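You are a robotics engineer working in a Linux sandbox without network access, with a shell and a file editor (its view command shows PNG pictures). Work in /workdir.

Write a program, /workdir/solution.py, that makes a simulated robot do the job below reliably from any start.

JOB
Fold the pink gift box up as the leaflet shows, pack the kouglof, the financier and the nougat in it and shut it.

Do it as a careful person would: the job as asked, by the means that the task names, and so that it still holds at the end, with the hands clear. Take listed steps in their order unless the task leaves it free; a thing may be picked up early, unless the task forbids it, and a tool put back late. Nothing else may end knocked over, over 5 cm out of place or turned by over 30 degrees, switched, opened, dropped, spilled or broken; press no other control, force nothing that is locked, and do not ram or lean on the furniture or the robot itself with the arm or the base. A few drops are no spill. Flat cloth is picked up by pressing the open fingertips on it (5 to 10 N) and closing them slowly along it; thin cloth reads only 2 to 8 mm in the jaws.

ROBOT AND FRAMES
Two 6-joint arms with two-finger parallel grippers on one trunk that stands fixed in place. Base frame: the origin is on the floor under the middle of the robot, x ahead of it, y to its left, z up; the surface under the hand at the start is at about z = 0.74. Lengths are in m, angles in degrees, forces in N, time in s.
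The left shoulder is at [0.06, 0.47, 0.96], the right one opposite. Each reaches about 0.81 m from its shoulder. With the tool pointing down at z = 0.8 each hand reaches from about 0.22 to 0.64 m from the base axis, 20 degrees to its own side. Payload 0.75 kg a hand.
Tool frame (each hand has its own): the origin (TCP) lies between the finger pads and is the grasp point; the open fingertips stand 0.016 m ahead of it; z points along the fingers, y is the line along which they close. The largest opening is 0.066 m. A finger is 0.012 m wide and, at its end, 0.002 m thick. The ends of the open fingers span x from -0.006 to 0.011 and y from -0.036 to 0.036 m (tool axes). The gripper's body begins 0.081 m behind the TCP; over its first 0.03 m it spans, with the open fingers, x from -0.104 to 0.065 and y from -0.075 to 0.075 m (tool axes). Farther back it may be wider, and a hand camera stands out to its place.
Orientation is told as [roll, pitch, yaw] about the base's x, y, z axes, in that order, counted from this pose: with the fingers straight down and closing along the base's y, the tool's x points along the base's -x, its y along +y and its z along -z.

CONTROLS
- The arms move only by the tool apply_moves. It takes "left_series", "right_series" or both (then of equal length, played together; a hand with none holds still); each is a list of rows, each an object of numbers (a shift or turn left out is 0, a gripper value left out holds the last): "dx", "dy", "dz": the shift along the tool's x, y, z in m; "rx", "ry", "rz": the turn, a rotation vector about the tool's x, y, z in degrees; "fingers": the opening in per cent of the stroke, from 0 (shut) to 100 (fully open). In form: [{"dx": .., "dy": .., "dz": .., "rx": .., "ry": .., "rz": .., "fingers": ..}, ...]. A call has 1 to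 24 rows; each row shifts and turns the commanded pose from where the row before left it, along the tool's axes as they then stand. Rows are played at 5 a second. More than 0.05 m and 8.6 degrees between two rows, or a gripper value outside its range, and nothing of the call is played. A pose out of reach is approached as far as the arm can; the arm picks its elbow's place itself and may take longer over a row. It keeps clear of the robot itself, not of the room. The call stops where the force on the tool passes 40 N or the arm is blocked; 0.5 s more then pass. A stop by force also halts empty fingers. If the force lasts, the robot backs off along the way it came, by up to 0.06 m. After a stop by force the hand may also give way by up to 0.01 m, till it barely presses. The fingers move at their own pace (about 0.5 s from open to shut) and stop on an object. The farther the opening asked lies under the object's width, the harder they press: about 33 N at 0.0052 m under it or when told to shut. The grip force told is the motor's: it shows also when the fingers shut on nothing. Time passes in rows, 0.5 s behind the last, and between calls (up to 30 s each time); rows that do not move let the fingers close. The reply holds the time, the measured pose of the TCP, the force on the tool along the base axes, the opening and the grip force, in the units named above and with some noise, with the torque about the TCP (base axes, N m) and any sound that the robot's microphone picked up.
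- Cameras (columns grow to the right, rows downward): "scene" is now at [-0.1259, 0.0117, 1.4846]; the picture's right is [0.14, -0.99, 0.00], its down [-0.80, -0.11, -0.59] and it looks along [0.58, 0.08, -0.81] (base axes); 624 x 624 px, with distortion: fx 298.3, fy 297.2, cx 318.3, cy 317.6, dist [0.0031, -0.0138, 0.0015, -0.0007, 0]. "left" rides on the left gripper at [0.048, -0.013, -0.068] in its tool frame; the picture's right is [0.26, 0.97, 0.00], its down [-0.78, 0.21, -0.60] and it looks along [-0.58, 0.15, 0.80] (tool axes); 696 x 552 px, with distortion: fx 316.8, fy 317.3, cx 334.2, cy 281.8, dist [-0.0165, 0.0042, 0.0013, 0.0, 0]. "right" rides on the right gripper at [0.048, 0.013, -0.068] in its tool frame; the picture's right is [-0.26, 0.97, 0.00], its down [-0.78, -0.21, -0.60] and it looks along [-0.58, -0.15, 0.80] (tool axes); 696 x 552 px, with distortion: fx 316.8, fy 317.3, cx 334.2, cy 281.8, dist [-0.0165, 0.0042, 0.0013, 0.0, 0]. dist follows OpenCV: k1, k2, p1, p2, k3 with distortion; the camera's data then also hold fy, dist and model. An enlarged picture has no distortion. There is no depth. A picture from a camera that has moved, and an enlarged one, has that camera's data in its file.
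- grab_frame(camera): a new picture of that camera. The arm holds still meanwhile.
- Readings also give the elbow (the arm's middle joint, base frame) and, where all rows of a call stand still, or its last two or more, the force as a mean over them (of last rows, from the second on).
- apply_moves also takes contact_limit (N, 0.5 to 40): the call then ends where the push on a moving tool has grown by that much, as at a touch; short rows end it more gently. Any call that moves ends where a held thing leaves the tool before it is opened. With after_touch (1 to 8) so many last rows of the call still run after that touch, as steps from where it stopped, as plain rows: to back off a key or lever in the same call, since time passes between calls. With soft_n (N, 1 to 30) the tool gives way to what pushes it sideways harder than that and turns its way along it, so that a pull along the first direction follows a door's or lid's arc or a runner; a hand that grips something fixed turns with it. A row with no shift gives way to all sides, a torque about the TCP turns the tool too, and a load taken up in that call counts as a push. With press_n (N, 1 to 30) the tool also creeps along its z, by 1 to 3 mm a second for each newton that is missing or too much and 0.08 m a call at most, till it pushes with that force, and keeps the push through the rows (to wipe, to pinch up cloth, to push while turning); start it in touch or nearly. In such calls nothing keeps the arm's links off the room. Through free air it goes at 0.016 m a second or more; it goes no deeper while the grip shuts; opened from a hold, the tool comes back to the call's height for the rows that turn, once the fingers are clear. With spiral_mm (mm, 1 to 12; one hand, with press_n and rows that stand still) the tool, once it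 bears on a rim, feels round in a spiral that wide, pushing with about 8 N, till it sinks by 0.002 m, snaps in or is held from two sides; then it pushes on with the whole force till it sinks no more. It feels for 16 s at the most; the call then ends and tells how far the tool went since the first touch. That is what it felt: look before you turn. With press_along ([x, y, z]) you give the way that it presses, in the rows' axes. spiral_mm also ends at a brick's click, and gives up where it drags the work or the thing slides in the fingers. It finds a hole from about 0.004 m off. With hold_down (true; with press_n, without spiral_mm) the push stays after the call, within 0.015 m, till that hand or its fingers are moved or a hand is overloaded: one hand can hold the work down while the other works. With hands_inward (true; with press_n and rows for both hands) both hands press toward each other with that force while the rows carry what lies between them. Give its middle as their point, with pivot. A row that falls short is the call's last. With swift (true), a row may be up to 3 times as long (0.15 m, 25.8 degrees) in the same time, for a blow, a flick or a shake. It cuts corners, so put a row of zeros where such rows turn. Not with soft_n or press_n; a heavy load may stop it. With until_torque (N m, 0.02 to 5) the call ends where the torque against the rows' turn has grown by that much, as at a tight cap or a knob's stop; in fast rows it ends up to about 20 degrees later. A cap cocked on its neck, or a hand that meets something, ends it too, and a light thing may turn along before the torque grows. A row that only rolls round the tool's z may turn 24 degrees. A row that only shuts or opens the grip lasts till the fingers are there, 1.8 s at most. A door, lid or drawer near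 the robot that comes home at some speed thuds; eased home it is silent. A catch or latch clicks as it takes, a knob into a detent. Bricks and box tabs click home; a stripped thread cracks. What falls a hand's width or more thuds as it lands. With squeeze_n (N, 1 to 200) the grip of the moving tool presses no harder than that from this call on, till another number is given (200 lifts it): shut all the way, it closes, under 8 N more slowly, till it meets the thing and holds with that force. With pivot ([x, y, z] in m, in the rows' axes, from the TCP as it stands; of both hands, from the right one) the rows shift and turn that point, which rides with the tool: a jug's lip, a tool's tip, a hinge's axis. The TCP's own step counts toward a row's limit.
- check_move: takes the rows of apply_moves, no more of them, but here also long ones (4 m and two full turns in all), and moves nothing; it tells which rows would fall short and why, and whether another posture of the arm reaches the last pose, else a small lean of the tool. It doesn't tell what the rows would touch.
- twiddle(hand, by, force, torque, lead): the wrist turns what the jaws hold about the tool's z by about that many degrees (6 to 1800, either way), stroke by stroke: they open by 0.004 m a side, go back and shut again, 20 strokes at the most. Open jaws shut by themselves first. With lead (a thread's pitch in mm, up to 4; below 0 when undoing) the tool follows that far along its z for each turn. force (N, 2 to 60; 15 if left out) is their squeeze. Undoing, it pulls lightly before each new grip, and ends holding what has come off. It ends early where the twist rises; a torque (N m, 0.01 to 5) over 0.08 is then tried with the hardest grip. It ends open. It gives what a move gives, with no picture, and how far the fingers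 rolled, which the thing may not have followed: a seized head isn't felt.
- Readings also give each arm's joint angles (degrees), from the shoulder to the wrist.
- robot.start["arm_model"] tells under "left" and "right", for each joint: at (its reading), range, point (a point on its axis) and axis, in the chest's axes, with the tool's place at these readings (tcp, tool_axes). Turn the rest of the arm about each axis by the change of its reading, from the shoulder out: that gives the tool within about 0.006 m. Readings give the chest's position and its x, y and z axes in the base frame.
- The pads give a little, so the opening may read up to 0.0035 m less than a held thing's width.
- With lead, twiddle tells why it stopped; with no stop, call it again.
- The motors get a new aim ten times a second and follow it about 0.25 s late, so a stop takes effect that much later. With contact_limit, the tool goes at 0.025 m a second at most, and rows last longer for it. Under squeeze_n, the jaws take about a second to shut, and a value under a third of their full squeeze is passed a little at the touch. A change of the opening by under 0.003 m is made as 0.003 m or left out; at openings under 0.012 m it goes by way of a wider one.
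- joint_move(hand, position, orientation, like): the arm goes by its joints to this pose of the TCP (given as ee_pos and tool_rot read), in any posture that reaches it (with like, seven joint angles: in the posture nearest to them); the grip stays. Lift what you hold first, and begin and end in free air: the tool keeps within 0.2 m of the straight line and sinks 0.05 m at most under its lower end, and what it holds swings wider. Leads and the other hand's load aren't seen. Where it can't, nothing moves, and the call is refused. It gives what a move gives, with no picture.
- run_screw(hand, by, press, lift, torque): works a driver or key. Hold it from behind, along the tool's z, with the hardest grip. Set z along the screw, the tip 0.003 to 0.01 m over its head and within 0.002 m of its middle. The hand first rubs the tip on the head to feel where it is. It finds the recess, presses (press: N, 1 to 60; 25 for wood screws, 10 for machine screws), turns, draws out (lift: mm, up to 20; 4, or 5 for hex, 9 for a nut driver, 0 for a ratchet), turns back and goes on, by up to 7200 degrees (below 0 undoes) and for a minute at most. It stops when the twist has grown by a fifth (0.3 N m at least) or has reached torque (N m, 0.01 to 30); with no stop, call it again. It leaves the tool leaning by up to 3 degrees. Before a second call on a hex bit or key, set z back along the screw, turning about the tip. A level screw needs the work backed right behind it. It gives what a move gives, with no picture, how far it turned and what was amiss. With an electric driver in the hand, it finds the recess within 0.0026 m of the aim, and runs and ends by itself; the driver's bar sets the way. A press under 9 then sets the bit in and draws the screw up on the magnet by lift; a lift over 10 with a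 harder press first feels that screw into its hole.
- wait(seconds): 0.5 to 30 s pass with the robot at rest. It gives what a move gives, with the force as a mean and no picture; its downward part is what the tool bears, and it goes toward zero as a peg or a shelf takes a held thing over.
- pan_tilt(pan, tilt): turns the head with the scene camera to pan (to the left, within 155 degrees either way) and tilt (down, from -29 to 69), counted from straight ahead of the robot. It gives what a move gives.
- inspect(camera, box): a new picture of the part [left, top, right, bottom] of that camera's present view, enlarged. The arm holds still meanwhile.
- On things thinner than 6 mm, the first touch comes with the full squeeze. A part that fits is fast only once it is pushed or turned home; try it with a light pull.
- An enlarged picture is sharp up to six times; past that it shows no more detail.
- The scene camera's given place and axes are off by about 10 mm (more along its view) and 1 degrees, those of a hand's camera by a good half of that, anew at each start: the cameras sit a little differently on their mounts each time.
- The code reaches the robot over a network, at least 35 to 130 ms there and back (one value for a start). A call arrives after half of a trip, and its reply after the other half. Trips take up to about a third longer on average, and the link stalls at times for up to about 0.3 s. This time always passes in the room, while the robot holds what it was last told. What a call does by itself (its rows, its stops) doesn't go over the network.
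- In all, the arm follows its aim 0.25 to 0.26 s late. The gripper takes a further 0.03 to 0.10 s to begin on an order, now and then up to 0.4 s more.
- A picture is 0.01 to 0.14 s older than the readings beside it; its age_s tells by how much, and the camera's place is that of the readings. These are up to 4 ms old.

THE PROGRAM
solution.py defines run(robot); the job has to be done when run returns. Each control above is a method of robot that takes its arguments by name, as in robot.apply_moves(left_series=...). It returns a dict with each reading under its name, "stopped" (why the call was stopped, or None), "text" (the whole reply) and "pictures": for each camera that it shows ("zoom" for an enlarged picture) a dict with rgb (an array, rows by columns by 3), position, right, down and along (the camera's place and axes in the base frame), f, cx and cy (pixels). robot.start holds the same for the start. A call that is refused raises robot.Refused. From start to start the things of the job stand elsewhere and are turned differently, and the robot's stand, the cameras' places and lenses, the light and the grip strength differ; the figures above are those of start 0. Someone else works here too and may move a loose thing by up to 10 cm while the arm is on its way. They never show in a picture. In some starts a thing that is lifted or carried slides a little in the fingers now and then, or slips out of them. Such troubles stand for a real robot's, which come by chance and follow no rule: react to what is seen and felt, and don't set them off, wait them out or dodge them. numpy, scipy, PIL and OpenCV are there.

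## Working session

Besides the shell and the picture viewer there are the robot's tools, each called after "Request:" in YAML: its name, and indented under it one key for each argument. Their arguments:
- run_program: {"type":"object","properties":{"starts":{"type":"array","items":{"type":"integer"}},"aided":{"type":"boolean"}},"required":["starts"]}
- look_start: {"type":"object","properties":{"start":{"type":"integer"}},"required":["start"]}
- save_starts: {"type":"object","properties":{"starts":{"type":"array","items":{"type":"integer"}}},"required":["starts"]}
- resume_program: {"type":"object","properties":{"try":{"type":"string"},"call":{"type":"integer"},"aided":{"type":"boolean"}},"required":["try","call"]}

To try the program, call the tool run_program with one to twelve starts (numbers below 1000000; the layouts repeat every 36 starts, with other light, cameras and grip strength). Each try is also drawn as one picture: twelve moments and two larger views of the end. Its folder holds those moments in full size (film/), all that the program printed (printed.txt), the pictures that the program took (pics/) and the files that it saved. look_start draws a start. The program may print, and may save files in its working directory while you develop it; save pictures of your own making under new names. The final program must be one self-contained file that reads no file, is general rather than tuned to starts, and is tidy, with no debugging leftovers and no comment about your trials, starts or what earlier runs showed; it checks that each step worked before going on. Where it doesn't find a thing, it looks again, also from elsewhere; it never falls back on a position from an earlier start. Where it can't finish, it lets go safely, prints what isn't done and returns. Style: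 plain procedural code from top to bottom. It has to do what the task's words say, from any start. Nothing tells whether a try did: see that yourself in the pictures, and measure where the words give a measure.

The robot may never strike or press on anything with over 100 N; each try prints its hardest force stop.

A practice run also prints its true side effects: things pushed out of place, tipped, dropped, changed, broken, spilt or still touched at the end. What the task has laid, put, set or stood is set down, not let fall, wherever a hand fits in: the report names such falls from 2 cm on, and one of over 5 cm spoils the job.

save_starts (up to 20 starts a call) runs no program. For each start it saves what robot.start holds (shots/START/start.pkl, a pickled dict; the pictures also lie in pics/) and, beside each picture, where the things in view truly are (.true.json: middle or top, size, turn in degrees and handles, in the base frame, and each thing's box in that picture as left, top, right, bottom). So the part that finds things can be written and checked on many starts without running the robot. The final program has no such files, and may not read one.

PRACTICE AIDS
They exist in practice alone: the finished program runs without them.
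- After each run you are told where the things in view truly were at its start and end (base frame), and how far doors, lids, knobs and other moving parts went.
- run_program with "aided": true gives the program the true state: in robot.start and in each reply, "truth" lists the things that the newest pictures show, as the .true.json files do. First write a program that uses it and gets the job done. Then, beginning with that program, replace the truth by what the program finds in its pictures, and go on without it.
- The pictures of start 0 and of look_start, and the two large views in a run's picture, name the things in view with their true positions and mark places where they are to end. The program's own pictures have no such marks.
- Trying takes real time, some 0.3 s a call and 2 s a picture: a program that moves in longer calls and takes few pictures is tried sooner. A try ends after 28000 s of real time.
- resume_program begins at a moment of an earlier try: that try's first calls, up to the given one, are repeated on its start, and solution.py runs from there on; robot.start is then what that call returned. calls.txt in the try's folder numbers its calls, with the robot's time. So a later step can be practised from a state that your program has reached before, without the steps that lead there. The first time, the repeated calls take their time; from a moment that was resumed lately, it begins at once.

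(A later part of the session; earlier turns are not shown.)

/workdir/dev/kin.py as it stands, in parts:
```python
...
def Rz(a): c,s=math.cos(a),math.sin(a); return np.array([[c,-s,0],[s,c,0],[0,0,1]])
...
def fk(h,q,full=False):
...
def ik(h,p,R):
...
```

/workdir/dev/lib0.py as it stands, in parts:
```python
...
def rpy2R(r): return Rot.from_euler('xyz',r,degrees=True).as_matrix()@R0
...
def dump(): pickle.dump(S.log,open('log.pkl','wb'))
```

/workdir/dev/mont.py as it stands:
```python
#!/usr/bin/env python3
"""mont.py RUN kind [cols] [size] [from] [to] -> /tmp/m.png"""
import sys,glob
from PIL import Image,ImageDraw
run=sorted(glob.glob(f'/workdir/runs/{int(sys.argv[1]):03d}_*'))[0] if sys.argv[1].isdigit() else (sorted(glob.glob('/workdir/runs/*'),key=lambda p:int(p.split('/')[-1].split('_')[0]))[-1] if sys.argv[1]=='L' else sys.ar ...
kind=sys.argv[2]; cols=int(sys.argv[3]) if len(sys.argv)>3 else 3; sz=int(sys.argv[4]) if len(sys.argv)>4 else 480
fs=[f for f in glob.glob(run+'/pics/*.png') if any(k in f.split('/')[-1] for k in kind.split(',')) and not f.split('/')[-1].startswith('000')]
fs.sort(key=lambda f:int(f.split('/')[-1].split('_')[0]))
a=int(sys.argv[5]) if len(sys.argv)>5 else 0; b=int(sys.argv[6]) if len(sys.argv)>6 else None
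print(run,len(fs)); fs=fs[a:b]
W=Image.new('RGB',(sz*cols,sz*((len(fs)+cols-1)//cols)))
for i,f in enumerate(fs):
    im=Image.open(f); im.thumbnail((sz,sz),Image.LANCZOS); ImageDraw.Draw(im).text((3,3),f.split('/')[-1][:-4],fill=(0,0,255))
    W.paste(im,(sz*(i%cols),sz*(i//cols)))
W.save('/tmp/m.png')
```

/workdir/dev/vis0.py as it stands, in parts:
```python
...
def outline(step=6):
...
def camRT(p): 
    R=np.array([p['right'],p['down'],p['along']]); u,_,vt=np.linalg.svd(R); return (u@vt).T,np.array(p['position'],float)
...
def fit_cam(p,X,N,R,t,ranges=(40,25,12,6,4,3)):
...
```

```bash
cd /workdir; ls start0/pics shots/8 shots/8/pics runs/018_start2 runs/018_start2/pics | head -120; cat shots/8/pics/*scene.true.json | head -c 6000
```

```text
runs/018_start2:
calls.txt
film
film.png
log.pkl
pics
printed.txt
recs.pkl
solution.py

runs/018_start2/pics:
000_left.json
000_left.png
000_right.json
000_right.png
000_scene.json
000_scene.png
003_scene.json
003_scene.png
004_zoom.json
004_zoom.png
007_left.json
007_left.png
008_zoom.json
008_zoom.png
010_left.json
010_left.png
011_zoom.json
011_zoom.png
015_left.json
015_left.png
016_zoom.json
016_zoom.png
018_left.json
018_left.png
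019_zoom.json
019_zoom.png
025_left.json
025_left.png
026_zoom.json
026_zoom.png
030_left.json
030_left.png
031_zoom.json
031_zoom.png
034_left.json
034_left.png
035_zoom.json
035_zoom.png
037_left.json
037_left.png
038_zoom.json
038_zoom.png
041_left.json
041_left.png
042_zoom.json
042_zoom.png
046_left.json
046_left.png
047_zoom.json
047_zoom.png
050_left.json
050_left.png
051_zoom.json
051_zoom.png
053_left.json
053_left.png
054_zoom.json
054_zoom.png
066_zoom.json
066_zoom.png
073_right.json
073_right.png
074_zoom.json
074_zoom.png
077_right.json
077_right.png
078_zoom.json
078_zoom.png
084_right.json
084_right.png
085_zoom.json
085_zoom.png
089_right.json
089_right.png
090_zoom.json
090_zoom.png
092_right.json
092_right.png
093_zoom.json
093_zoom.png
096_right.json
096_right.png
097_zoom.json
097_zoom.png
099_right.json
099_right.png
100_zoom.json
100_zoom.png
103_right.json
103_right.png
104_zoom.json
104_zoom.png
106_right.json
106_right.png
107_zoom.json
107_zoom.png
111_right.json
111_right.png
112_zoom.json
112_zoom.png
114_right.json
114_right.png
115_zoom.json
115_zoom.png
118_right.json
118_right.png
119_zoom.json
119_zoom.png
130_zoom.json
{"time_s": 0.0, "things": [{"name": "pink gift box", "centre": [0.377, 0.146, 0.741], "size": [0.216, 0.103, 0.003], "yaw": -91.0, "tilt": 0, "foot_top_z": [0.74, 0.743], "box": [225, 279, 302, 310]}, {"name": "kouglof", "centre": [0.586, -0.151, 0.755], "size": [0.046, 0.046, 0.023], "yaw": 110.0, "tilt": 0, "foot_top_z": [0.744, 0.767], "box": [353, 235, 367, 247]}, {"name": "pink gift box inside", "top": [0.381, 0.146, 0.743], "size": [0.172, 0.076], "yaw": -91.0}, {"name": "financier", "centre": [0.51, -0.178, 0.753], "size": [0.056, 0.028, 0.018], "yaw": 110.0, "tilt": 0, "foot_top_z": [0.744, 0.762], "box": [361, 251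, 381, 264]}, {"name": "nougat", "centre": [0.435, -0.205, 0.754], "size": [0.032, 0.032, 0.021], "yaw": 110.0, "tilt": 0, "foot_top_z": [0.744, 0.765], "box": [375, 269, 390, 283]}, {"name": "pink gift box front wall", "centre": [0.297, 0.148, 0.741], "moves": "turns", "axis": [0.02, 1.0, 0.0], "pivot": [0.325, 0.147, 0.741], "now": 0.0, "shut_open": [90.0, 0.0], "box": [222, 307, 299, 327]}, {"name": "pink gift box right front ear", "centre": [0.295, 0.021, 0.741], "handles": [[0.299, 0.004, 0.741]], "moves": "turns", "axis": [-1.0, 0.02, 0.0], "pivot": [0.294, 0.043, 0.741], "now": -0.0, "shut_open": [90.0, 0.0], "box": [298, 309, 316, 326]}, {"name": "pink gift box back wall", "centre": [0.458, 0.145, 0.741], "moves": "turns", "axis": [-0.02, -1.0, 0.0], "pivot": [0.428, 0.145, 0.741], "now": -0.0, "shut_open": [90.0, 0.0], "box": [232, 263, 302, 280]}, {"name": "pink gift box left front ear", "centre": [0.3, 0.275, 0.741], "handles": [[0.304, 0.292, 0.741]], "moves": "turns", "axis": [1.0, -0.02, 0.0], "pivot": [0.298, 0.253, 0.741], "now": -0.0, "shut_open": [90.0, 0.0], "box": [207, 308, 226, 324]}, {"name": "pink gift box right outer wall", "centre": [0.374, 0.009, 0.741], "moves": "turns", "axis": [-1.0, 0.02, 0.0], "pivot": [0.375, 0.038, 0.741], "now": -0.0, "shut_open": [90.0, 0.0], "box": [300, 280, 322, 310]}, {"name": "pink gift box right inner wall", "centre": [0.373, -0.055, 0.741], "handles": [[0.373, -0.076, 0.741]], "moves": "turns", "axis": [-1.0, 0.02, 0.0], "pivot": [0.374, -0.027, 0.741], "now": 0.0, "shut_open": [90.0, 0.0], "box": [323, 281, 343, 309]}, {"name": "pink gift box left outer wall", "centre": [0.38, 0.284, 0.741], "moves": "turns", "axis": [1.0, -0.02, 0.0], "pivot": [0.379, 0.255, 0.741], "now": -0.0, "shut_open": [90.0, 0.0], "box":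 [205, 278, 231, 308]}, {"name": "pink gift box right wall top", "centre": [0.374, -0.023, 0.741], "moves": "turns", "axis": [-1.0, 0.02, 0.0], "pivot": [0.374, -0.02, 0.741], "now": -0.0, "shut_open": [90.0, 0.0], "box": [321, 281, 324, 309]}, {"name": "pink gift box right back ear", "centre": [0.454, 0.018, 0.741], "handles": [[0.449, 0.001, 0.741]], "moves": "turns", "axis": [-1.0, 0.02, 0.0], "pivot": [0.456, 0.04, 0.741], "now": 0.0, "shut_open": [90.0, 0.0], "box": [301, 266, 316, 280]}, {"name": "pink gift box left wall top", "centre": [0.38, 0.316, 0.741], "moves": "turns", "axis": [1.0, -0.02, 0.0], "pivot": [0.38, 0.313, 0.741], "now": -0.0, "shut_open": [90.0, 0.0], "box": [203, 279, 211, 306]}, {"name": "pink gift box left back ear", "centre": [0.458, 0.272, 0.741], "handles": [[0.455, 0.289, 0.741]], "moves": "turns", "axis": [1.0, -0.02, 0.0], "pivot": [0.46, 0.25, 0.741], "now": 0.0, "shut_open": [90.0, 0.0], "box": [218, 264, 235, 278]}]}
```

View /workdir/start0/pics/000_scene.png

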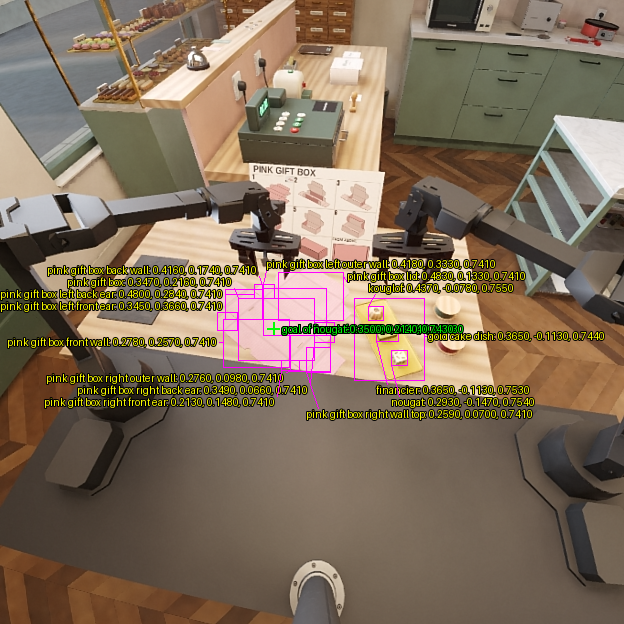

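View /workdir/runs/018_start2/film.png

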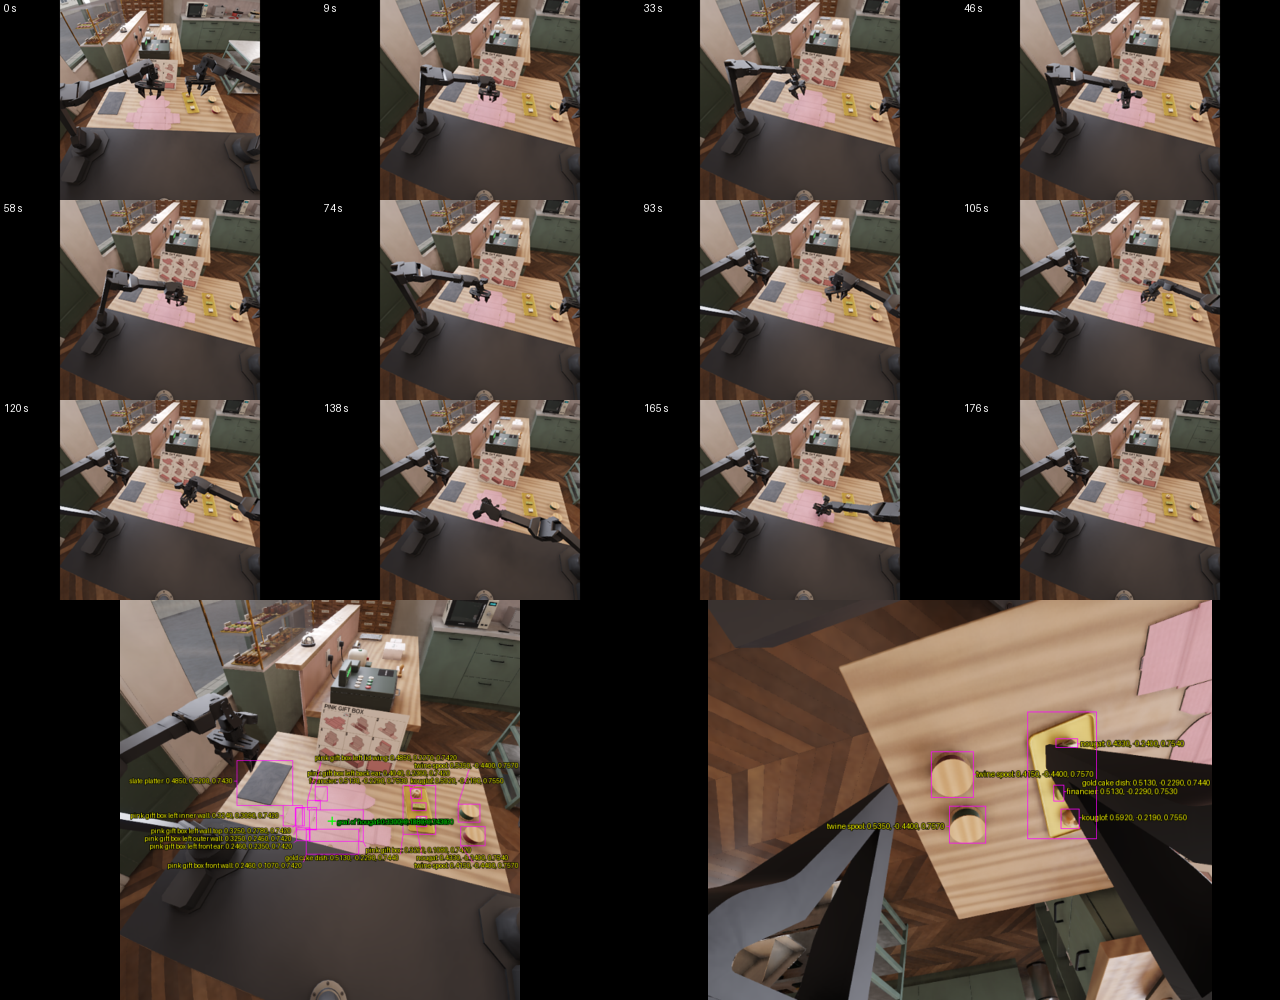

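```bash
cd /workdir; ls runs/002_start0/pics runs/003_start8/pics; cat dev/cal1.py; cat dev/rect.py
```

```text
runs/002_start0/pics:
000_left.json
000_left.png
000_right.json
000_right.png
000_scene.json
000_scene.png
001_zoom.json
001_zoom.png
002_zoom.json
002_zoom.png
003_zoom.json
003_zoom.png

runs/003_start8/pics:
000_left.json
000_left.png
000_right.json
000_right.png
000_scene.json
000_scene.png
003_scene.json
003_scene.png
004_zoom.json
004_zoom.png
005_zoom.json
005_zoom.png
006_zoom.json
006_zoom.png
007_zoom.json
007_zoom.png
008_zoom.json
008_zoom.png
009_zoom.json
009_zoom.png
exec(open('lib0.py').read()+open('kin.py').read()+open('vis0.py').read())
L=pickle.load(open('../runs/005_start8/log.pkl','rb'))
B=Rz(np.radians(-91.1)); c=np.array([0.3773,0.1462,0.740])
P,N=outline(); X=P@B.T+c; N=N@B.T
out=[];ims=[]
for t in L:
    p=t[2]
    if t[1]=='scene' : continue
    if t[1]=='zoom' and p['f']>1200: continue
    R,T=camRT(p); f=fit_cam(p,X,N,R,T)
    if f is None: print('none'); continue
    print(t[1],f[2].sum(),np.round(np.median(abs(f[3])),2),np.round((f[1]-T)*1000,1),np.round(Rot.from_matrix(f[0]@R.T).as_rotvec(degrees=True),2))
    out.append((t[1],t[3],f[0],f[1],R,T,f[2].sum(),np.median(abs(f[3]))))
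    im=p['rgb'].copy()
    for u in project(p,f[0],f[1],X)[f[2]]: cv2.circle(im,(int(round(u[0])),int(round(u[1]))),1,(0,0,255),-1)
    ims.append(cv2.resize(im,(400,320)))
pickle.dump(out,open('/tmp/cal.pkl','wb'))
ims=ims[::2][:12]
cv2.imwrite('/tmp/r.png',np.vstack([np.hstack(ims[i:i+4]) for i in(0,4,8)])[...,::-1])
import pickle,numpy as np,cv2
L=pickle.load(open('../runs/005_start8/log.pkl','rb'))
a=np.radians(-91.1); c=np.array([0.3773,0.1462,0.743])
U=np.array([np.cos(a),np.sin(a),0]);V=np.array([-np.sin(a),np.cos(a),0])
sc=3.0
uu,vv=np.meshgrid(np.arange(-250*sc,250*sc)/sc/1000,np.arange(280*sc,-130*sc,-1)/sc/1000)
X=c+uu[...,None]*U+vv[...,None]*V
out=np.zeros(uu.shape+(3,),np.uint8)
for t in L[1:5]:
    p=t[2]; d=X-p['position']; z=d@p['along']
    x=(p['cx']+p['f']*(d@p['right'])/z).astype('f4'); y=(p['cy']+p['f']*(d@p['down'])/z).astype('f4')
    print(p['f'],p['cx'],p['cy'],p['along'],p.keys())
    w=cv2.remap(p['rgb'],x,y,cv2.INTER_CUBIC); m=(x>2)&(x<621)&(y>2)&(y<621)
    out[m]=w[m]
for k in range(-250,251,50): cv2.line(out,(int((k+250)*sc),0),(int((k+250)*sc),15),(0,0,255),1)
cv2.imwrite('/tmp/r.png',out[...,::-1])
```

View /workdir/runs/002_start0/pics/001_zoom.png

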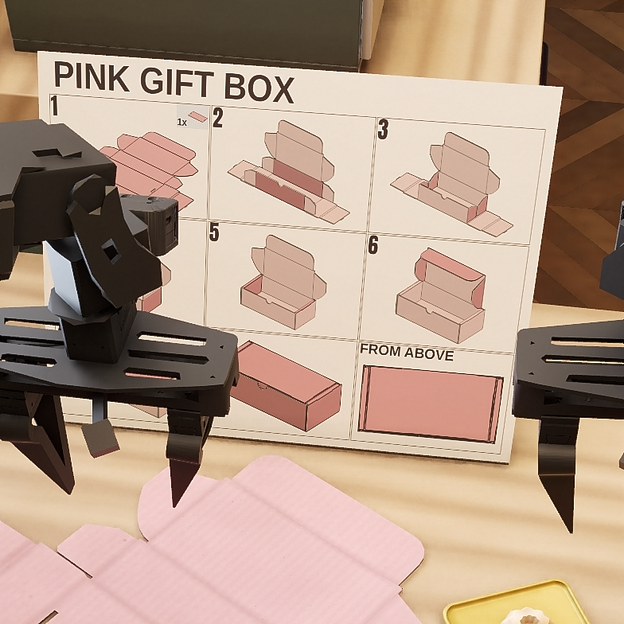

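```bash
cd /workdir/dev; python3 mont.py /workdir/runs/018_start2 zoom 4 400 1 13
```

```text
/workdir/runs/018_start2 27
```

View /tmp/m.png

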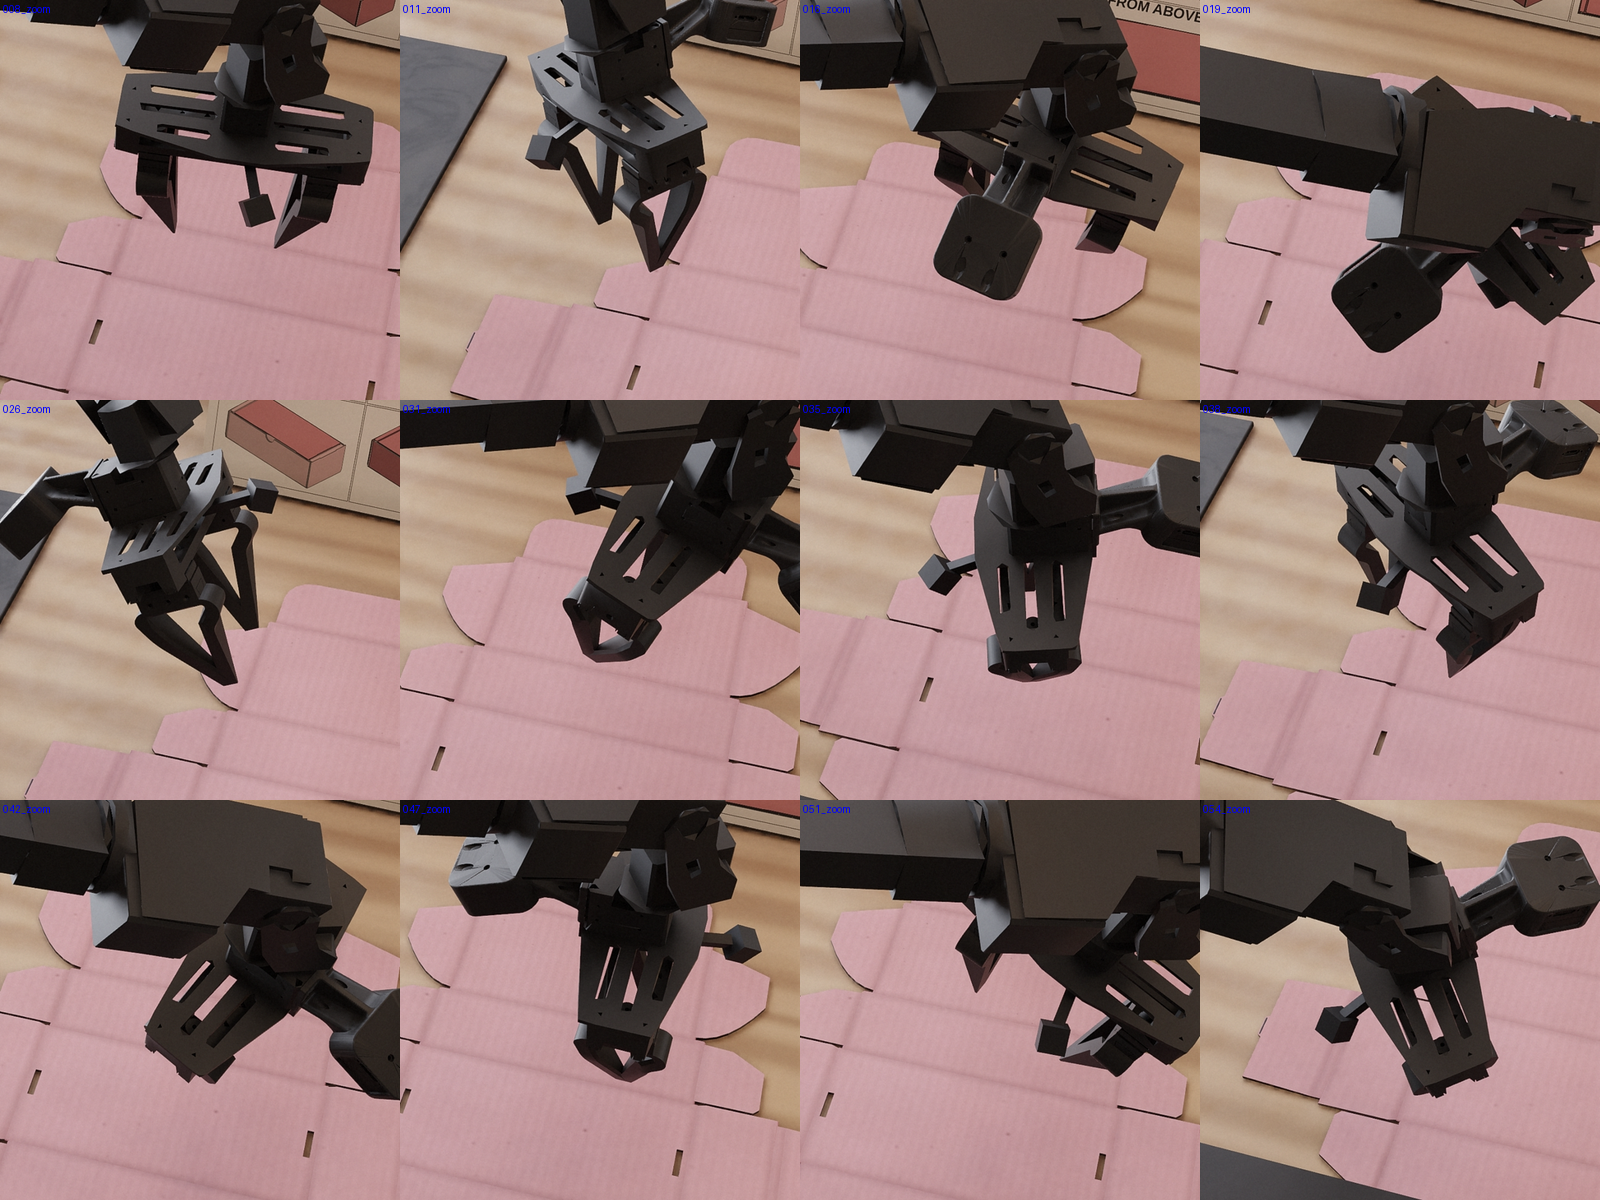

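```bash
cd /workdir/dev; cat > id1.py <<'E'
exec(open('lib0.py').read()+open('kin.py').read()+open('vis0.py').read())
np.set_printoptions(linewidth=200,suppress=True,precision=2)
R_=pickle.load(open('../runs/018_start2/recs.pkl','rb'))
for h,tag,c,r in R_:
    qm=ik(h,np.array(r[h+'_ee_pos']),rpy2R(r[h+'_tool_rot'])); qc=ik(h,*c)
    q=r[h+'_joint angles']; q=np.array([q[0],q[1],*q[3:]])
    p,R,P,A=fk(h,q,True); F=np.array(r[h+'_ft_force']); M=np.array(r[h+'_moment'])
    tau=np.array([a@(np.cross(p-o,F)+M) for o,a in zip(P,A)])
    print(h[0],tag[:2],'q',np.round(q),'m-c',qm-qc,'tau',tau,'F',F,'dp',np.round((r[h+'_ee_pos']-c[0])*1000,1))
E
python3 id1.py
```

```text
l fr q [50. 26. 89. -0. 66. 64.] m-c [ 0.02 -0.5   0.61  0.17  0.1  -0.19] tau [-0.11  0.39  1.43 -0.    0.91 -0.02] F [-2.5  3.4  0.1] dp [-2.5  1.9  1.1]
l fr q [ 33.  14. 105.  20.  66. -10.] m-c [ 0.2   0.94 -0.61  0.31  0.15  0.3 ] tau [-0.36 -0.32 -1.14  0.03 -0.65  0.02] F [ 2.8 -1.4  0.3] dp [ 0.5 -3.  -3.2]
l fr q [  54.   34.   72.   -9.   68. -129.] m-c [-0.17 -0.44  0.65  0.21  0.04  0.31] tau [0.01 0.19 1.33 0.14 0.99 0.05] F [-3.3  3.9  0.2] dp [-0.9  2.9  0.4]
l fr q [  65.   34.   82.  -31.   75. -130.] m-c [-0.22  0.65 -0.64  0.33  0.02  0.39] tau [-0.18 -0.2  -0.85 -0.19 -0.55  0.06] F [ 2.  -2.2 -0.2] dp [ 1.5 -1.2 -3. ]
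l fr q [ 27.  16. 104.  36.  62. 113.] m-c [ 0.2   0.87 -0.17  0.35  0.26 -0.6 ] tau [-0.2   0.42 -0.4  -0.05 -0.48 -0.07] F [ 2.1 -1.  -1.4] dp [-1.8 -1.9 -4.7]
l fr q [ 55.  33.  68.  -5.  88. -47.] m-c [-0.1  -0.04  0.14  0.07  0.06  0.5 ] tau [0.08 0.38 1.42 0.13 0.97 0.01] F [-3.3  4.1 -0.5] dp [ 0.   1.  -0.3]
l fr q [ 54.  18. 104.  -1.  52. -12.] m-c [ 0.31  0.88 -0.57  0.23  0.27 -0.57] tau [ 0.18  0.53 -0.4  -0.02 -0.44 -0.07] F [ 1.3 -2.2 -1.7] dp [-1.6 -2.8 -3.9]
l fr q [ 46.  18. 103.   1.  60.  17.] m-c [ 0.25  0.07  0.58  0.41 -0.2  -0.49] tau [-0.07  0.18  0.46 -0.13  0.2  -0.06] F [-0.6  1.1 -0.3] dp [-4.2  0.  -3.1]
l fr q [ 61.  28.  88. -15.  62. -42.] m-c [-0.16 -0.2   0.17  0.41  0.22  0.09] tau [0.19 0.18 0.89 0.22 0.54 0.06] F [-2.1  2.2  0.1] dp [-0.6  1.6  0.5]
l fr q [ 56.  32.  79.   2.  67. 149.] m-c [ 0.29  0.01  0.02  0.13  0.19 -0.39] tau [ 0.72  0.52  0.9   0.22  0.46 -0.06] F [-2.4  1.2 -0.7] dp [-2.9 -1.  -0.2]
l fr q [ 62.  35.  71. -14.  84.  50.] m-c [-0.28  0.04 -0.08  0.13  0.35  0.29] tau [-0.44  0.36  1.62  0.04  1.14  0.04] F [-2.6  5.4 -0.1] dp [1.2 1.9 0.1]
l fr q [ 56.   7. 125. -14.  38.  20.] m-c [ 0.42  0.8  -0.45 -0.15 -0.13  0.68] tau [ 0.1  -0.18 -1.38 -0.04 -0.7   0.02] F [ 2.2 -3.3 -0.5] dp [-0.7 -3.3 -2.8]
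l to q [ 48.  27. 116.   8.  24.  40.] m-c [ 0.3   0.23 -0.35  0.2  -0.41  0.06] tau [-0.02 -0.68 -0.25  0.03 -0.01  0.01] F [-0.2  0.3  1.8] dp [ 0.5 -3.9  0. ]
l pr q [ 48.  27. 116.   8.  24.  40.] m-c [ 0.3  -0.25 -0.33  0.08 -0.1   0.17] tau [ 0.19 -0.67 -0.75  0.09 -0.24  0.03] F [ 0.4 -1.3  1.1] dp [ 0.8 -4.2  3.1]
l pr q [ 48.  27. 116.   9.  24.  40.] m-c [ 0.21 -0.68 -0.31  0.44  0.39 -0.08] tau [-0.34 -1.59 -0.62 -0.02 -0.02  0.02] F [0.2 1.  4.3] dp [ 0.6 -4.1  5.8]
l pr q [ 48.  28. 116.   9.  24.  40.] m-c [-0.1  -1.15 -0.03  0.65  0.83 -0.52] tau [-0.33 -4.18  0.45 -0.06  1.04 -0.02] F [-4.5  6.7 14.2] dp [ 0.6 -1.6  7.9]
l pr q [ 48.  28. 116.  10.  24.  39.] m-c [ 0.41 -0.66 -1.01  0.69  1.01 -0.14] tau [ 0.09 -4.99 -1.86  0.16  0.07  0.04] F [-1.6  1.5 13.6] dp [ 1.3 -7.9  7.9]
l pr q [ 48.  28. 116.  10.  24.  39.] m-c [ 0.57 -1.17  0.04  0.76  0.6  -0.08] tau [ 0.65 -4.97  0.31  0.26  1.18  0.09] F [-7.   5.6 16.5] dp [-2.8 -5.   7.9]
l pr q [ 48.  27. 116.   9.  24.  39.] m-c [-0.27 -0.67 -0.97  0.69  0.88 -0.76] tau [-0.09 -4.48 -1.25  0.04  0.29 -0.02] F [-1.8  2.7 12.9] dp [ 5.1 -4.8  7.9]
r fr q [ 62.  48.  44. -10.  96.  34.] m-c [-0.31  0.58 -0.87  0.    0.45 -0.38] tau [-0.24  0.88  1.62  0.03  1.23 -0.07] F [-2.9 -5.9 -1.1] dp [ 2.9 -0.5 -1. ]
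r fr q [ 50.  39.  74.  19.  58. 115.] m-c [ 0.19  1.79 -1.12 -0.35  0.85 -0.1 ] tau [ 0.02 -0.02 -1.1   0.08 -0.81 -0.02] F [ 2.6  3.8 -0.8] dp [ -1.4   0.5 -11.7]
r fr q [  51.   45.   56.   10.   69. -141.] m-c [-0.43  0.48 -0.58 -0.06  0.75  0.47] tau [0.78 0.34 1.23 0.16 1.04 0.02] F [-3.9 -3.1  0.2] dp [ 3.2 -3.1 -2. ]
r fr q [60. 39. 59. -0. 86. -3.] m-c [-0.34  1.76 -0.98 -0.18  0.56 -0.34] tau [ 0.11 -0.44 -1.13  0.04 -0.82 -0.02] F [1.9 3.6 0.5] dp [  3.7  -1.  -11. ]
r fr q [52. 33. 90. 44. 35. 83.] m-c [ 0.32  1.56 -0.85 -0.57  0.46  0.2 ] tau [ 0.24  0.48 -0.47  0.04 -0.3  -0.06] F [ 1.3  2.8 -1.4] dp [ -2.6   1.9 -11. ]
r fr q [ 49.  63.  29.  24.  98. 102.] m-c [ 0.31  0.99 -1.76 -0.15  0.88  0.24] tau [ 0.77  0.63  1.06  0.12  1.05 -0.02] F [-4.2 -4.  -0.2] dp [-1.4  2.  -1.2]
r fr q [66. 36. 72. -9. 66. 50.] m-c [-0.35  1.68 -0.87 -0.09  0.44  0.46] tau [ 0.15 -0.32 -1.39  0.01 -0.98  0.04] F [ 1.9  4.6 -0.2] dp [  3.5  -1.1 -11.1]
r fr q [ 80.  61.  32. -38.  91. -48.] m-c [-0.48  0.46 -0.58  0.25  0.52 -0.39] tau [-1.18  0.67  1.46  0.08  1.7   0.03] F [-1.4 -8.5  0. ] dp [ 3.8 -2.5 -2.2]
r fr q [ 62.  36.  66.  -7.  70. -47.] m-c [-0.06  1.94 -1.19 -0.12  0.69 -0.47] tau [ 0.53 -0.08 -1.5   0.09 -1.23 -0.02] F [ 2.4  5.9 -0.5] dp [  1.5   0.6 -12.1]
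r fr q [ 55.  42.  61.   6.  71. 132.] m-c [ 0.11  0.25 -0.26 -0.27  0.51 -0.18] tau [ 0.14  0.59  1.63 -0.04  1.17 -0.01] F [-3.5 -4.9 -0.2] dp [-0.8 -0.7 -1.3]
r fr q [66. 48. 47. -6. 86. 89.] m-c [-0.44  0.13  0.08  0.12  0.1  -0.03] tau [0.07 0.57 1.54 0.12 1.31 0.05] F [-3.1 -5.9 -0.3] dp [ 3.2 -2.4 -1.7]
r fr q [ 70.  54.  30.  -7. 101.  54.] m-c [-0.45  1.04 -1.2  -0.    0.57  0.1 ] tau [-0.13  0.29  0.53 -0.01  0.52  0.02] F [-0.8 -2.4 -0.3] dp [ 4.3 -0.8 -4.1]
r to q [62. 46. 83.  4. 25. 56.] m-c [-0.14  0.42 -0.88 -0.31  0.41  0.32] tau [ 0.14 -0.75 -0.36  0.04 -0.12  0.01] F [-0.4 -0.2  1.3] dp [2.9 1.7 0. ]
r pr q [62. 46. 83.  4. 25. 56.] m-c [-0.11 -0.26 -0.87 -0.66  0.81  0.69] tau [ 0.27 -0.93  0.32  0.03  0.38 -0.  ] F [-1.9 -2.6  2.8] dp [3.5 2.6 6.2]
r pr q [62. 46. 83.  4. 24. 56.] m-c [-0.12 -0.8  -0.82 -0.59  0.64  0.6 ] tau [-0.11 -3.77 -0.68 -0.01  0.28 -0.03] F [-2.3 -5.   8.5] dp [ 4.6  4.5 11.6]
r pr q [62. 46. 83.  5. 23. 55.] m-c [ 0.19 -0.55 -1.98 -0.63  0.75  1.05] tau [ 0.2  -6.15 -2.66  0.13 -0.47  0.03] F [-1.6 -2.4 11.7] dp [ 4.8 11.6 15.3]
r pr q [62. 47. 81.  4. 24. 56.] m-c [-0.47 -1.09 -0.91 -0.27  0.42  0.27] tau [-0.45 -5.64 -1.58  0.    0.02  0.  ] F [-2.2 -6.  11.7] dp [ 8.5  5.1 15.6]
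r pr q [62. 47. 81.  5. 24. 55.] m-c [ 0.56 -0.87 -1.36 -0.72  0.52  1.18] tau [ 1.33 -3.98 -1.06  0.28  0.12  0.04] F [-4.1 -3.   8.4] dp [ 0.6 11.2 15.6]
r pr q [62. 46. 82.  4. 23. 57.] m-c [-0.86 -0.12 -2.67 -0.08  0.26  0.04] tau [-0.5  -5.79 -4.97  0.06 -1.93  0.05] F [3.9 5.7 7.5] dp [15.7 10.9 15.8]
```

```bash
cd /workdir/dev; python3 mont.py /workdir/runs/018_start2 left 4 400 0 12; cat ../runs/018_start2/printed.txt | head -c 1500
```

```text
/workdir/runs/018_start2 12
```

View /tmp/m.png

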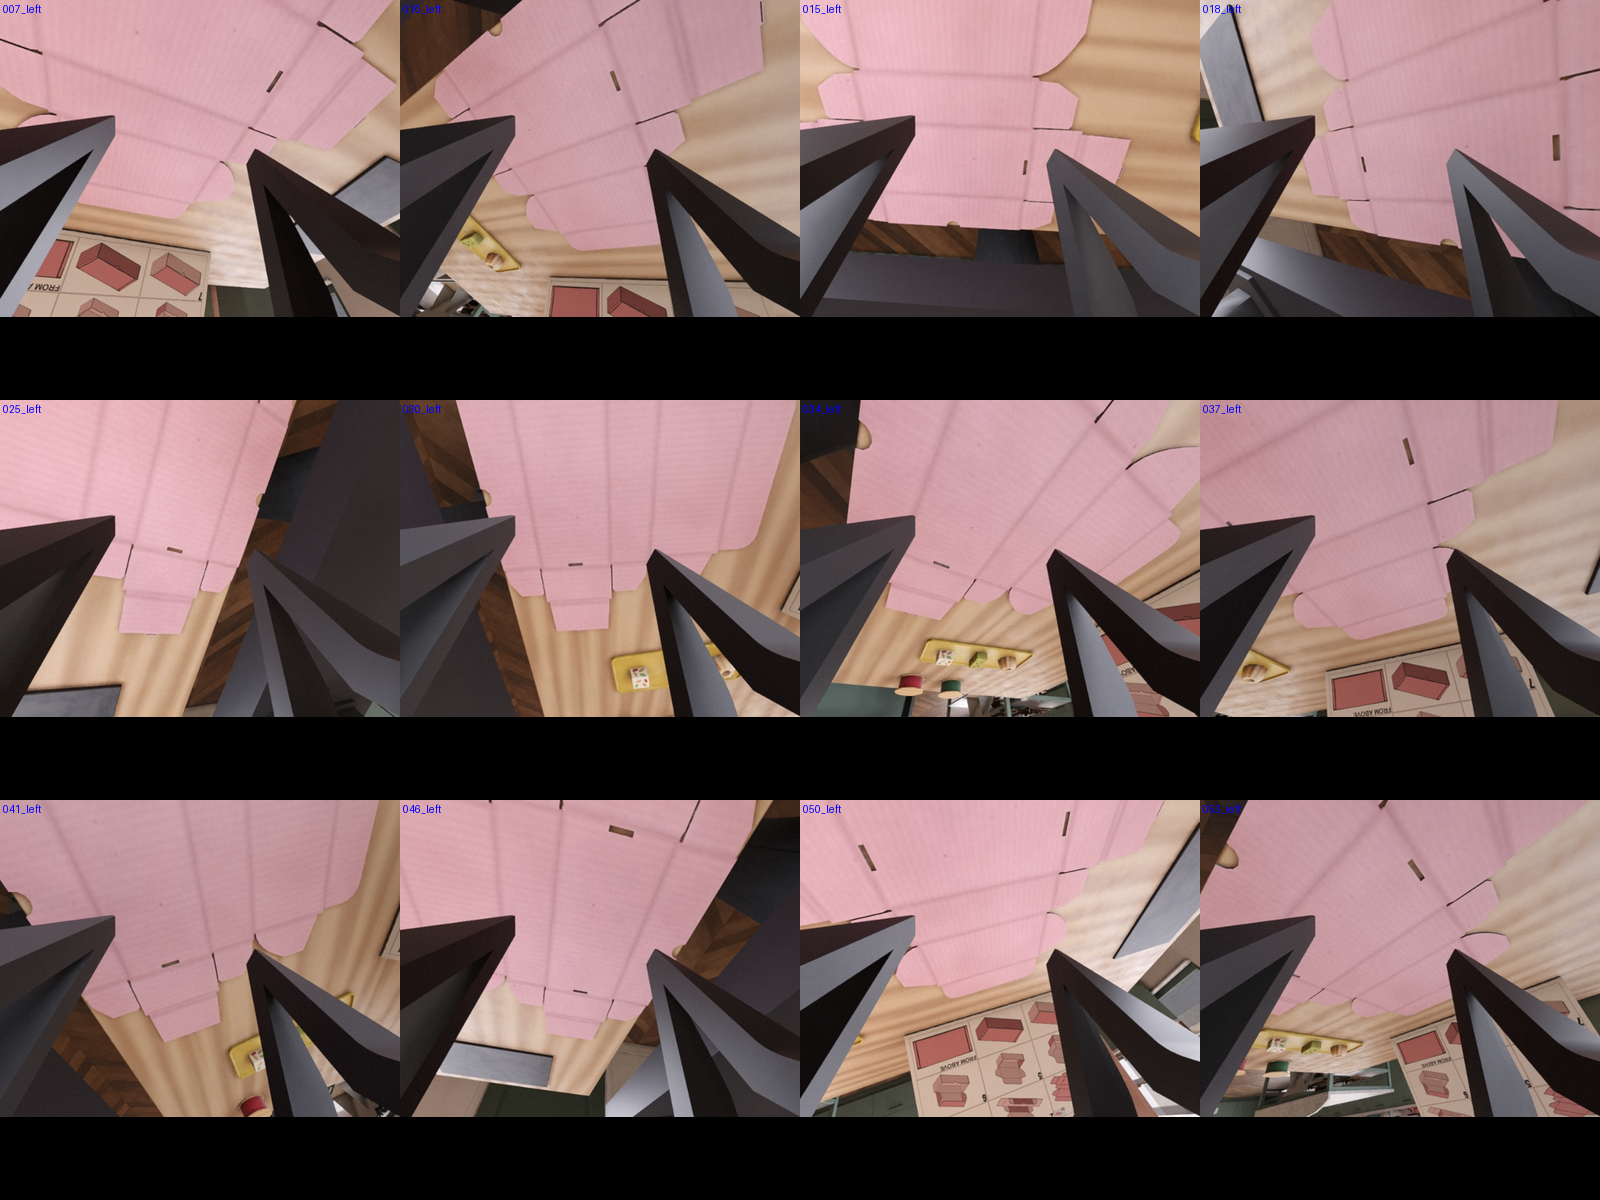

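```bash
cd /workdir/dev; cat > id2.py <<'E'
exec(open('lib0.py').read()+open('kin.py').read()+open('vis0.py').read())
np.set_printoptions(linewidth=200,suppress=True,precision=2)
L=pickle.load(open('../runs/018_start2/log.pkl','rb'))
P,N0=outline(); out=[]
for t in L:
    for x in t[5] or []:
        if x['name']=='pink gift box': box=x
    if t[1] not in('left','right') and t[0]!='blank': continue
    B=Rz(np.radians(box['yaw'])); c=np.array([*box['centre'][:2],0.74]); X=P@B.T+c; N=N0@B.T
    p=t[2]; R,T=camRT(p); f=fit_cam(p,X,N,R,T)
    if f is None: print('none'); continue
    h=t[1]
    if h=='zoom': print(h,box['centre'],box['yaw'],f[2].sum(),np.round(np.median(abs(f[3])),2),(f[1]-T)*1000,Rot.from_matrix(f[0]@R.T).as_rotvec(degrees=True)); continue
    q=t[3][h+'_joint angles']; q=np.array([q[0],q[1],*q[3:]])
    print(h,box['centre'],box['yaw'],np.round(q),f[2].sum(),np.round(np.median(abs(f[3])),2),np.round((f[1]-T)*1000,1),np.round(Rot.from_matrix(f[0]@R.T).as_rotvec(degrees=True),2))
    out.append((h,t[3],f[0],f[1],R,T,f[2].sum(),np.median(abs(f[3])),t[4][h]))
pickle.dump(out,open('/tmp/cal2.pkl','wb'))
E
python3 id2.py
```

```text
zoom [0.326, 0.11, 0.741] -89.0 195 0.04 [16.49  6.   -5.47] [0.62 0.18 1.23]
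left [0.326, 0.11, 0.741] -89.0 [50. 26. 89. -0. 66. 64.] 112 0.44 [ -1.5   7.2 -13.3] [ 3.29 -2.11 -5.69]
left [0.326, 0.11, 0.741] -89.0 [ 33.  14. 105.  20.  66. -10.] 108 0.02 [  1.5   3.6 -13.1] [ 2.58 -1.58 -5.83]
left [0.326, 0.11, 0.741] -89.0 [  54.   34.   72.   -9.   68. -129.] 83 0.45 [  0.5 -12.   -8. ] [ 4.25 -2.04 -4.72]
left [0.326, 0.11, 0.741] -89.0 [  65.   34.   82.  -31.   75. -130.] 71 0.46 [ -2.1 -11.7  -7.4] [ 4.51 -1.89 -4.97]
left [0.326, 0.11, 0.741] -89.0 [ 27.  16. 104.  36.  62. 113.] 54 0.12 [-17.1 -10.8 -12.4] [ 3.16 -2.49 -6.4 ]
left [0.326, 0.11, 0.741] -89.0 [ 55.  33.  68.  -5.  88. -47.] 97 0.04 [ 7.8 -4.  -7.3] [ 3.21 -1.49 -4.43]
left [0.326, 0.11, 0.741] -89.0 [ 54.  18. 104.  -1.  52. -12.] 110 0.06 [10.3  0.1 -8.8] [ 3.04 -2.03 -6.04]
left [0.326, 0.11, 0.741] -89.0 [ 46.  18. 103.   1.  60.  17.] 98 0.05 [  5.1   6.2 -10.7] [ 3.1  -1.71 -5.99]
left [0.326, 0.11, 0.741] -89.0 [ 61.  28.  88. -15.  62. -42.] 100 0.05 [10.7 -6.5 -4.7] [ 3.52 -2.04 -5.2 ]
left [0.326, 0.11, 0.741] -89.0 [ 56.  32.  79.   2.  67. 149.] 72 0.1 [ -8.9  -4.1 -15.1] [ 3.89 -2.47 -5.8 ]
left [0.326, 0.11, 0.741] -89.0 [ 62.  35.  71. -14.  84.  50.] 111 0.06 [ 5.5  7.6 -7.8] [ 3.25 -2.05 -4.84]
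left [0.326, 0.11, 0.741] -89.0 [ 56.   7. 125. -14.  38.  20.] 114 0.05 [10.5  2.4 -8.5] [ 3.36 -2.22 -6.35]
right [0.327, 0.117, 0.742] -90.0 [ 62.  48.  44. -10.  96.  34.] 112 0.14 [  1.3 -11.3   2.6] [ 0.27  2.59 -0.22]
right [0.327, 0.117, 0.742] -90.0 [ 50.  39.  74.  19.  58. 115.] 56 0.1 [-1.3 -3.8  5.1] [ 1.4   2.55 -0.7 ]
right [0.327, 0.117, 0.742] -90.0 [  51.   45.   56.   10.   69. -141.] 115 0.42 [6.5 0.2 0.5] [ 1.69  2.6  -0.62]
right [0.327, 0.117, 0.742] -90.0 [60. 39. 59. -0. 86. -3.] 145 0.28 [  5.8 -10.8   0.4] [ 0.9   2.4  -0.45]
right [0.327, 0.117, 0.742] -90.0 [52. 33. 90. 44. 35. 83.] 74 0.38 [ 1.8 -4.   5.2] [ 1.04  2.29 -1.2 ]
right [0.327, 0.117, 0.742] -90.0 [ 49.  63.  29.  24.  98. 102.] 52 0.03 [-3.  -6.4  8. ] [1.37 2.32 0.51]
right [0.327, 0.117, 0.742] -90.0 [66. 36. 72. -9. 66. 50.] 114 0.03 [  1.3 -10.7   0.5] [-0.11  2.43 -1.31]
right [0.327, 0.117, 0.742] -90.0 [ 80.  61.  32. -38.  91. -48.] 133 0.38 [12.  -5.9 -1.2] [-0.27  2.77 -0.76]
right [0.327, 0.117, 0.742] -90.0 [ 62.  36.  66.  -7.  70. -47.] 162 0.44 [ 9.1 -7.1 -0.6] [ 0.73  2.4  -0.87]
right [0.327, 0.117, 0.742] -90.0 [ 55.  42.  61.   6.  71. 132.] 77 0.42 [-3.9 -0.4  2.4] [ 0.48  2.54 -0.49]
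right [0.327, 0.117, 0.742] -90.0 [66. 48. 47. -6. 86. 89.] 89 0.43 [-3.6 -7.7 -0.7] [-0.37  2.58 -0.31]
right [0.327, 0.117, 0.742] -90.0 [ 70.  54.  30.  -7. 101.  54.] 148 0.05 [  1.5 -10.8   3.4] [-0.2   2.91  0.06]
```

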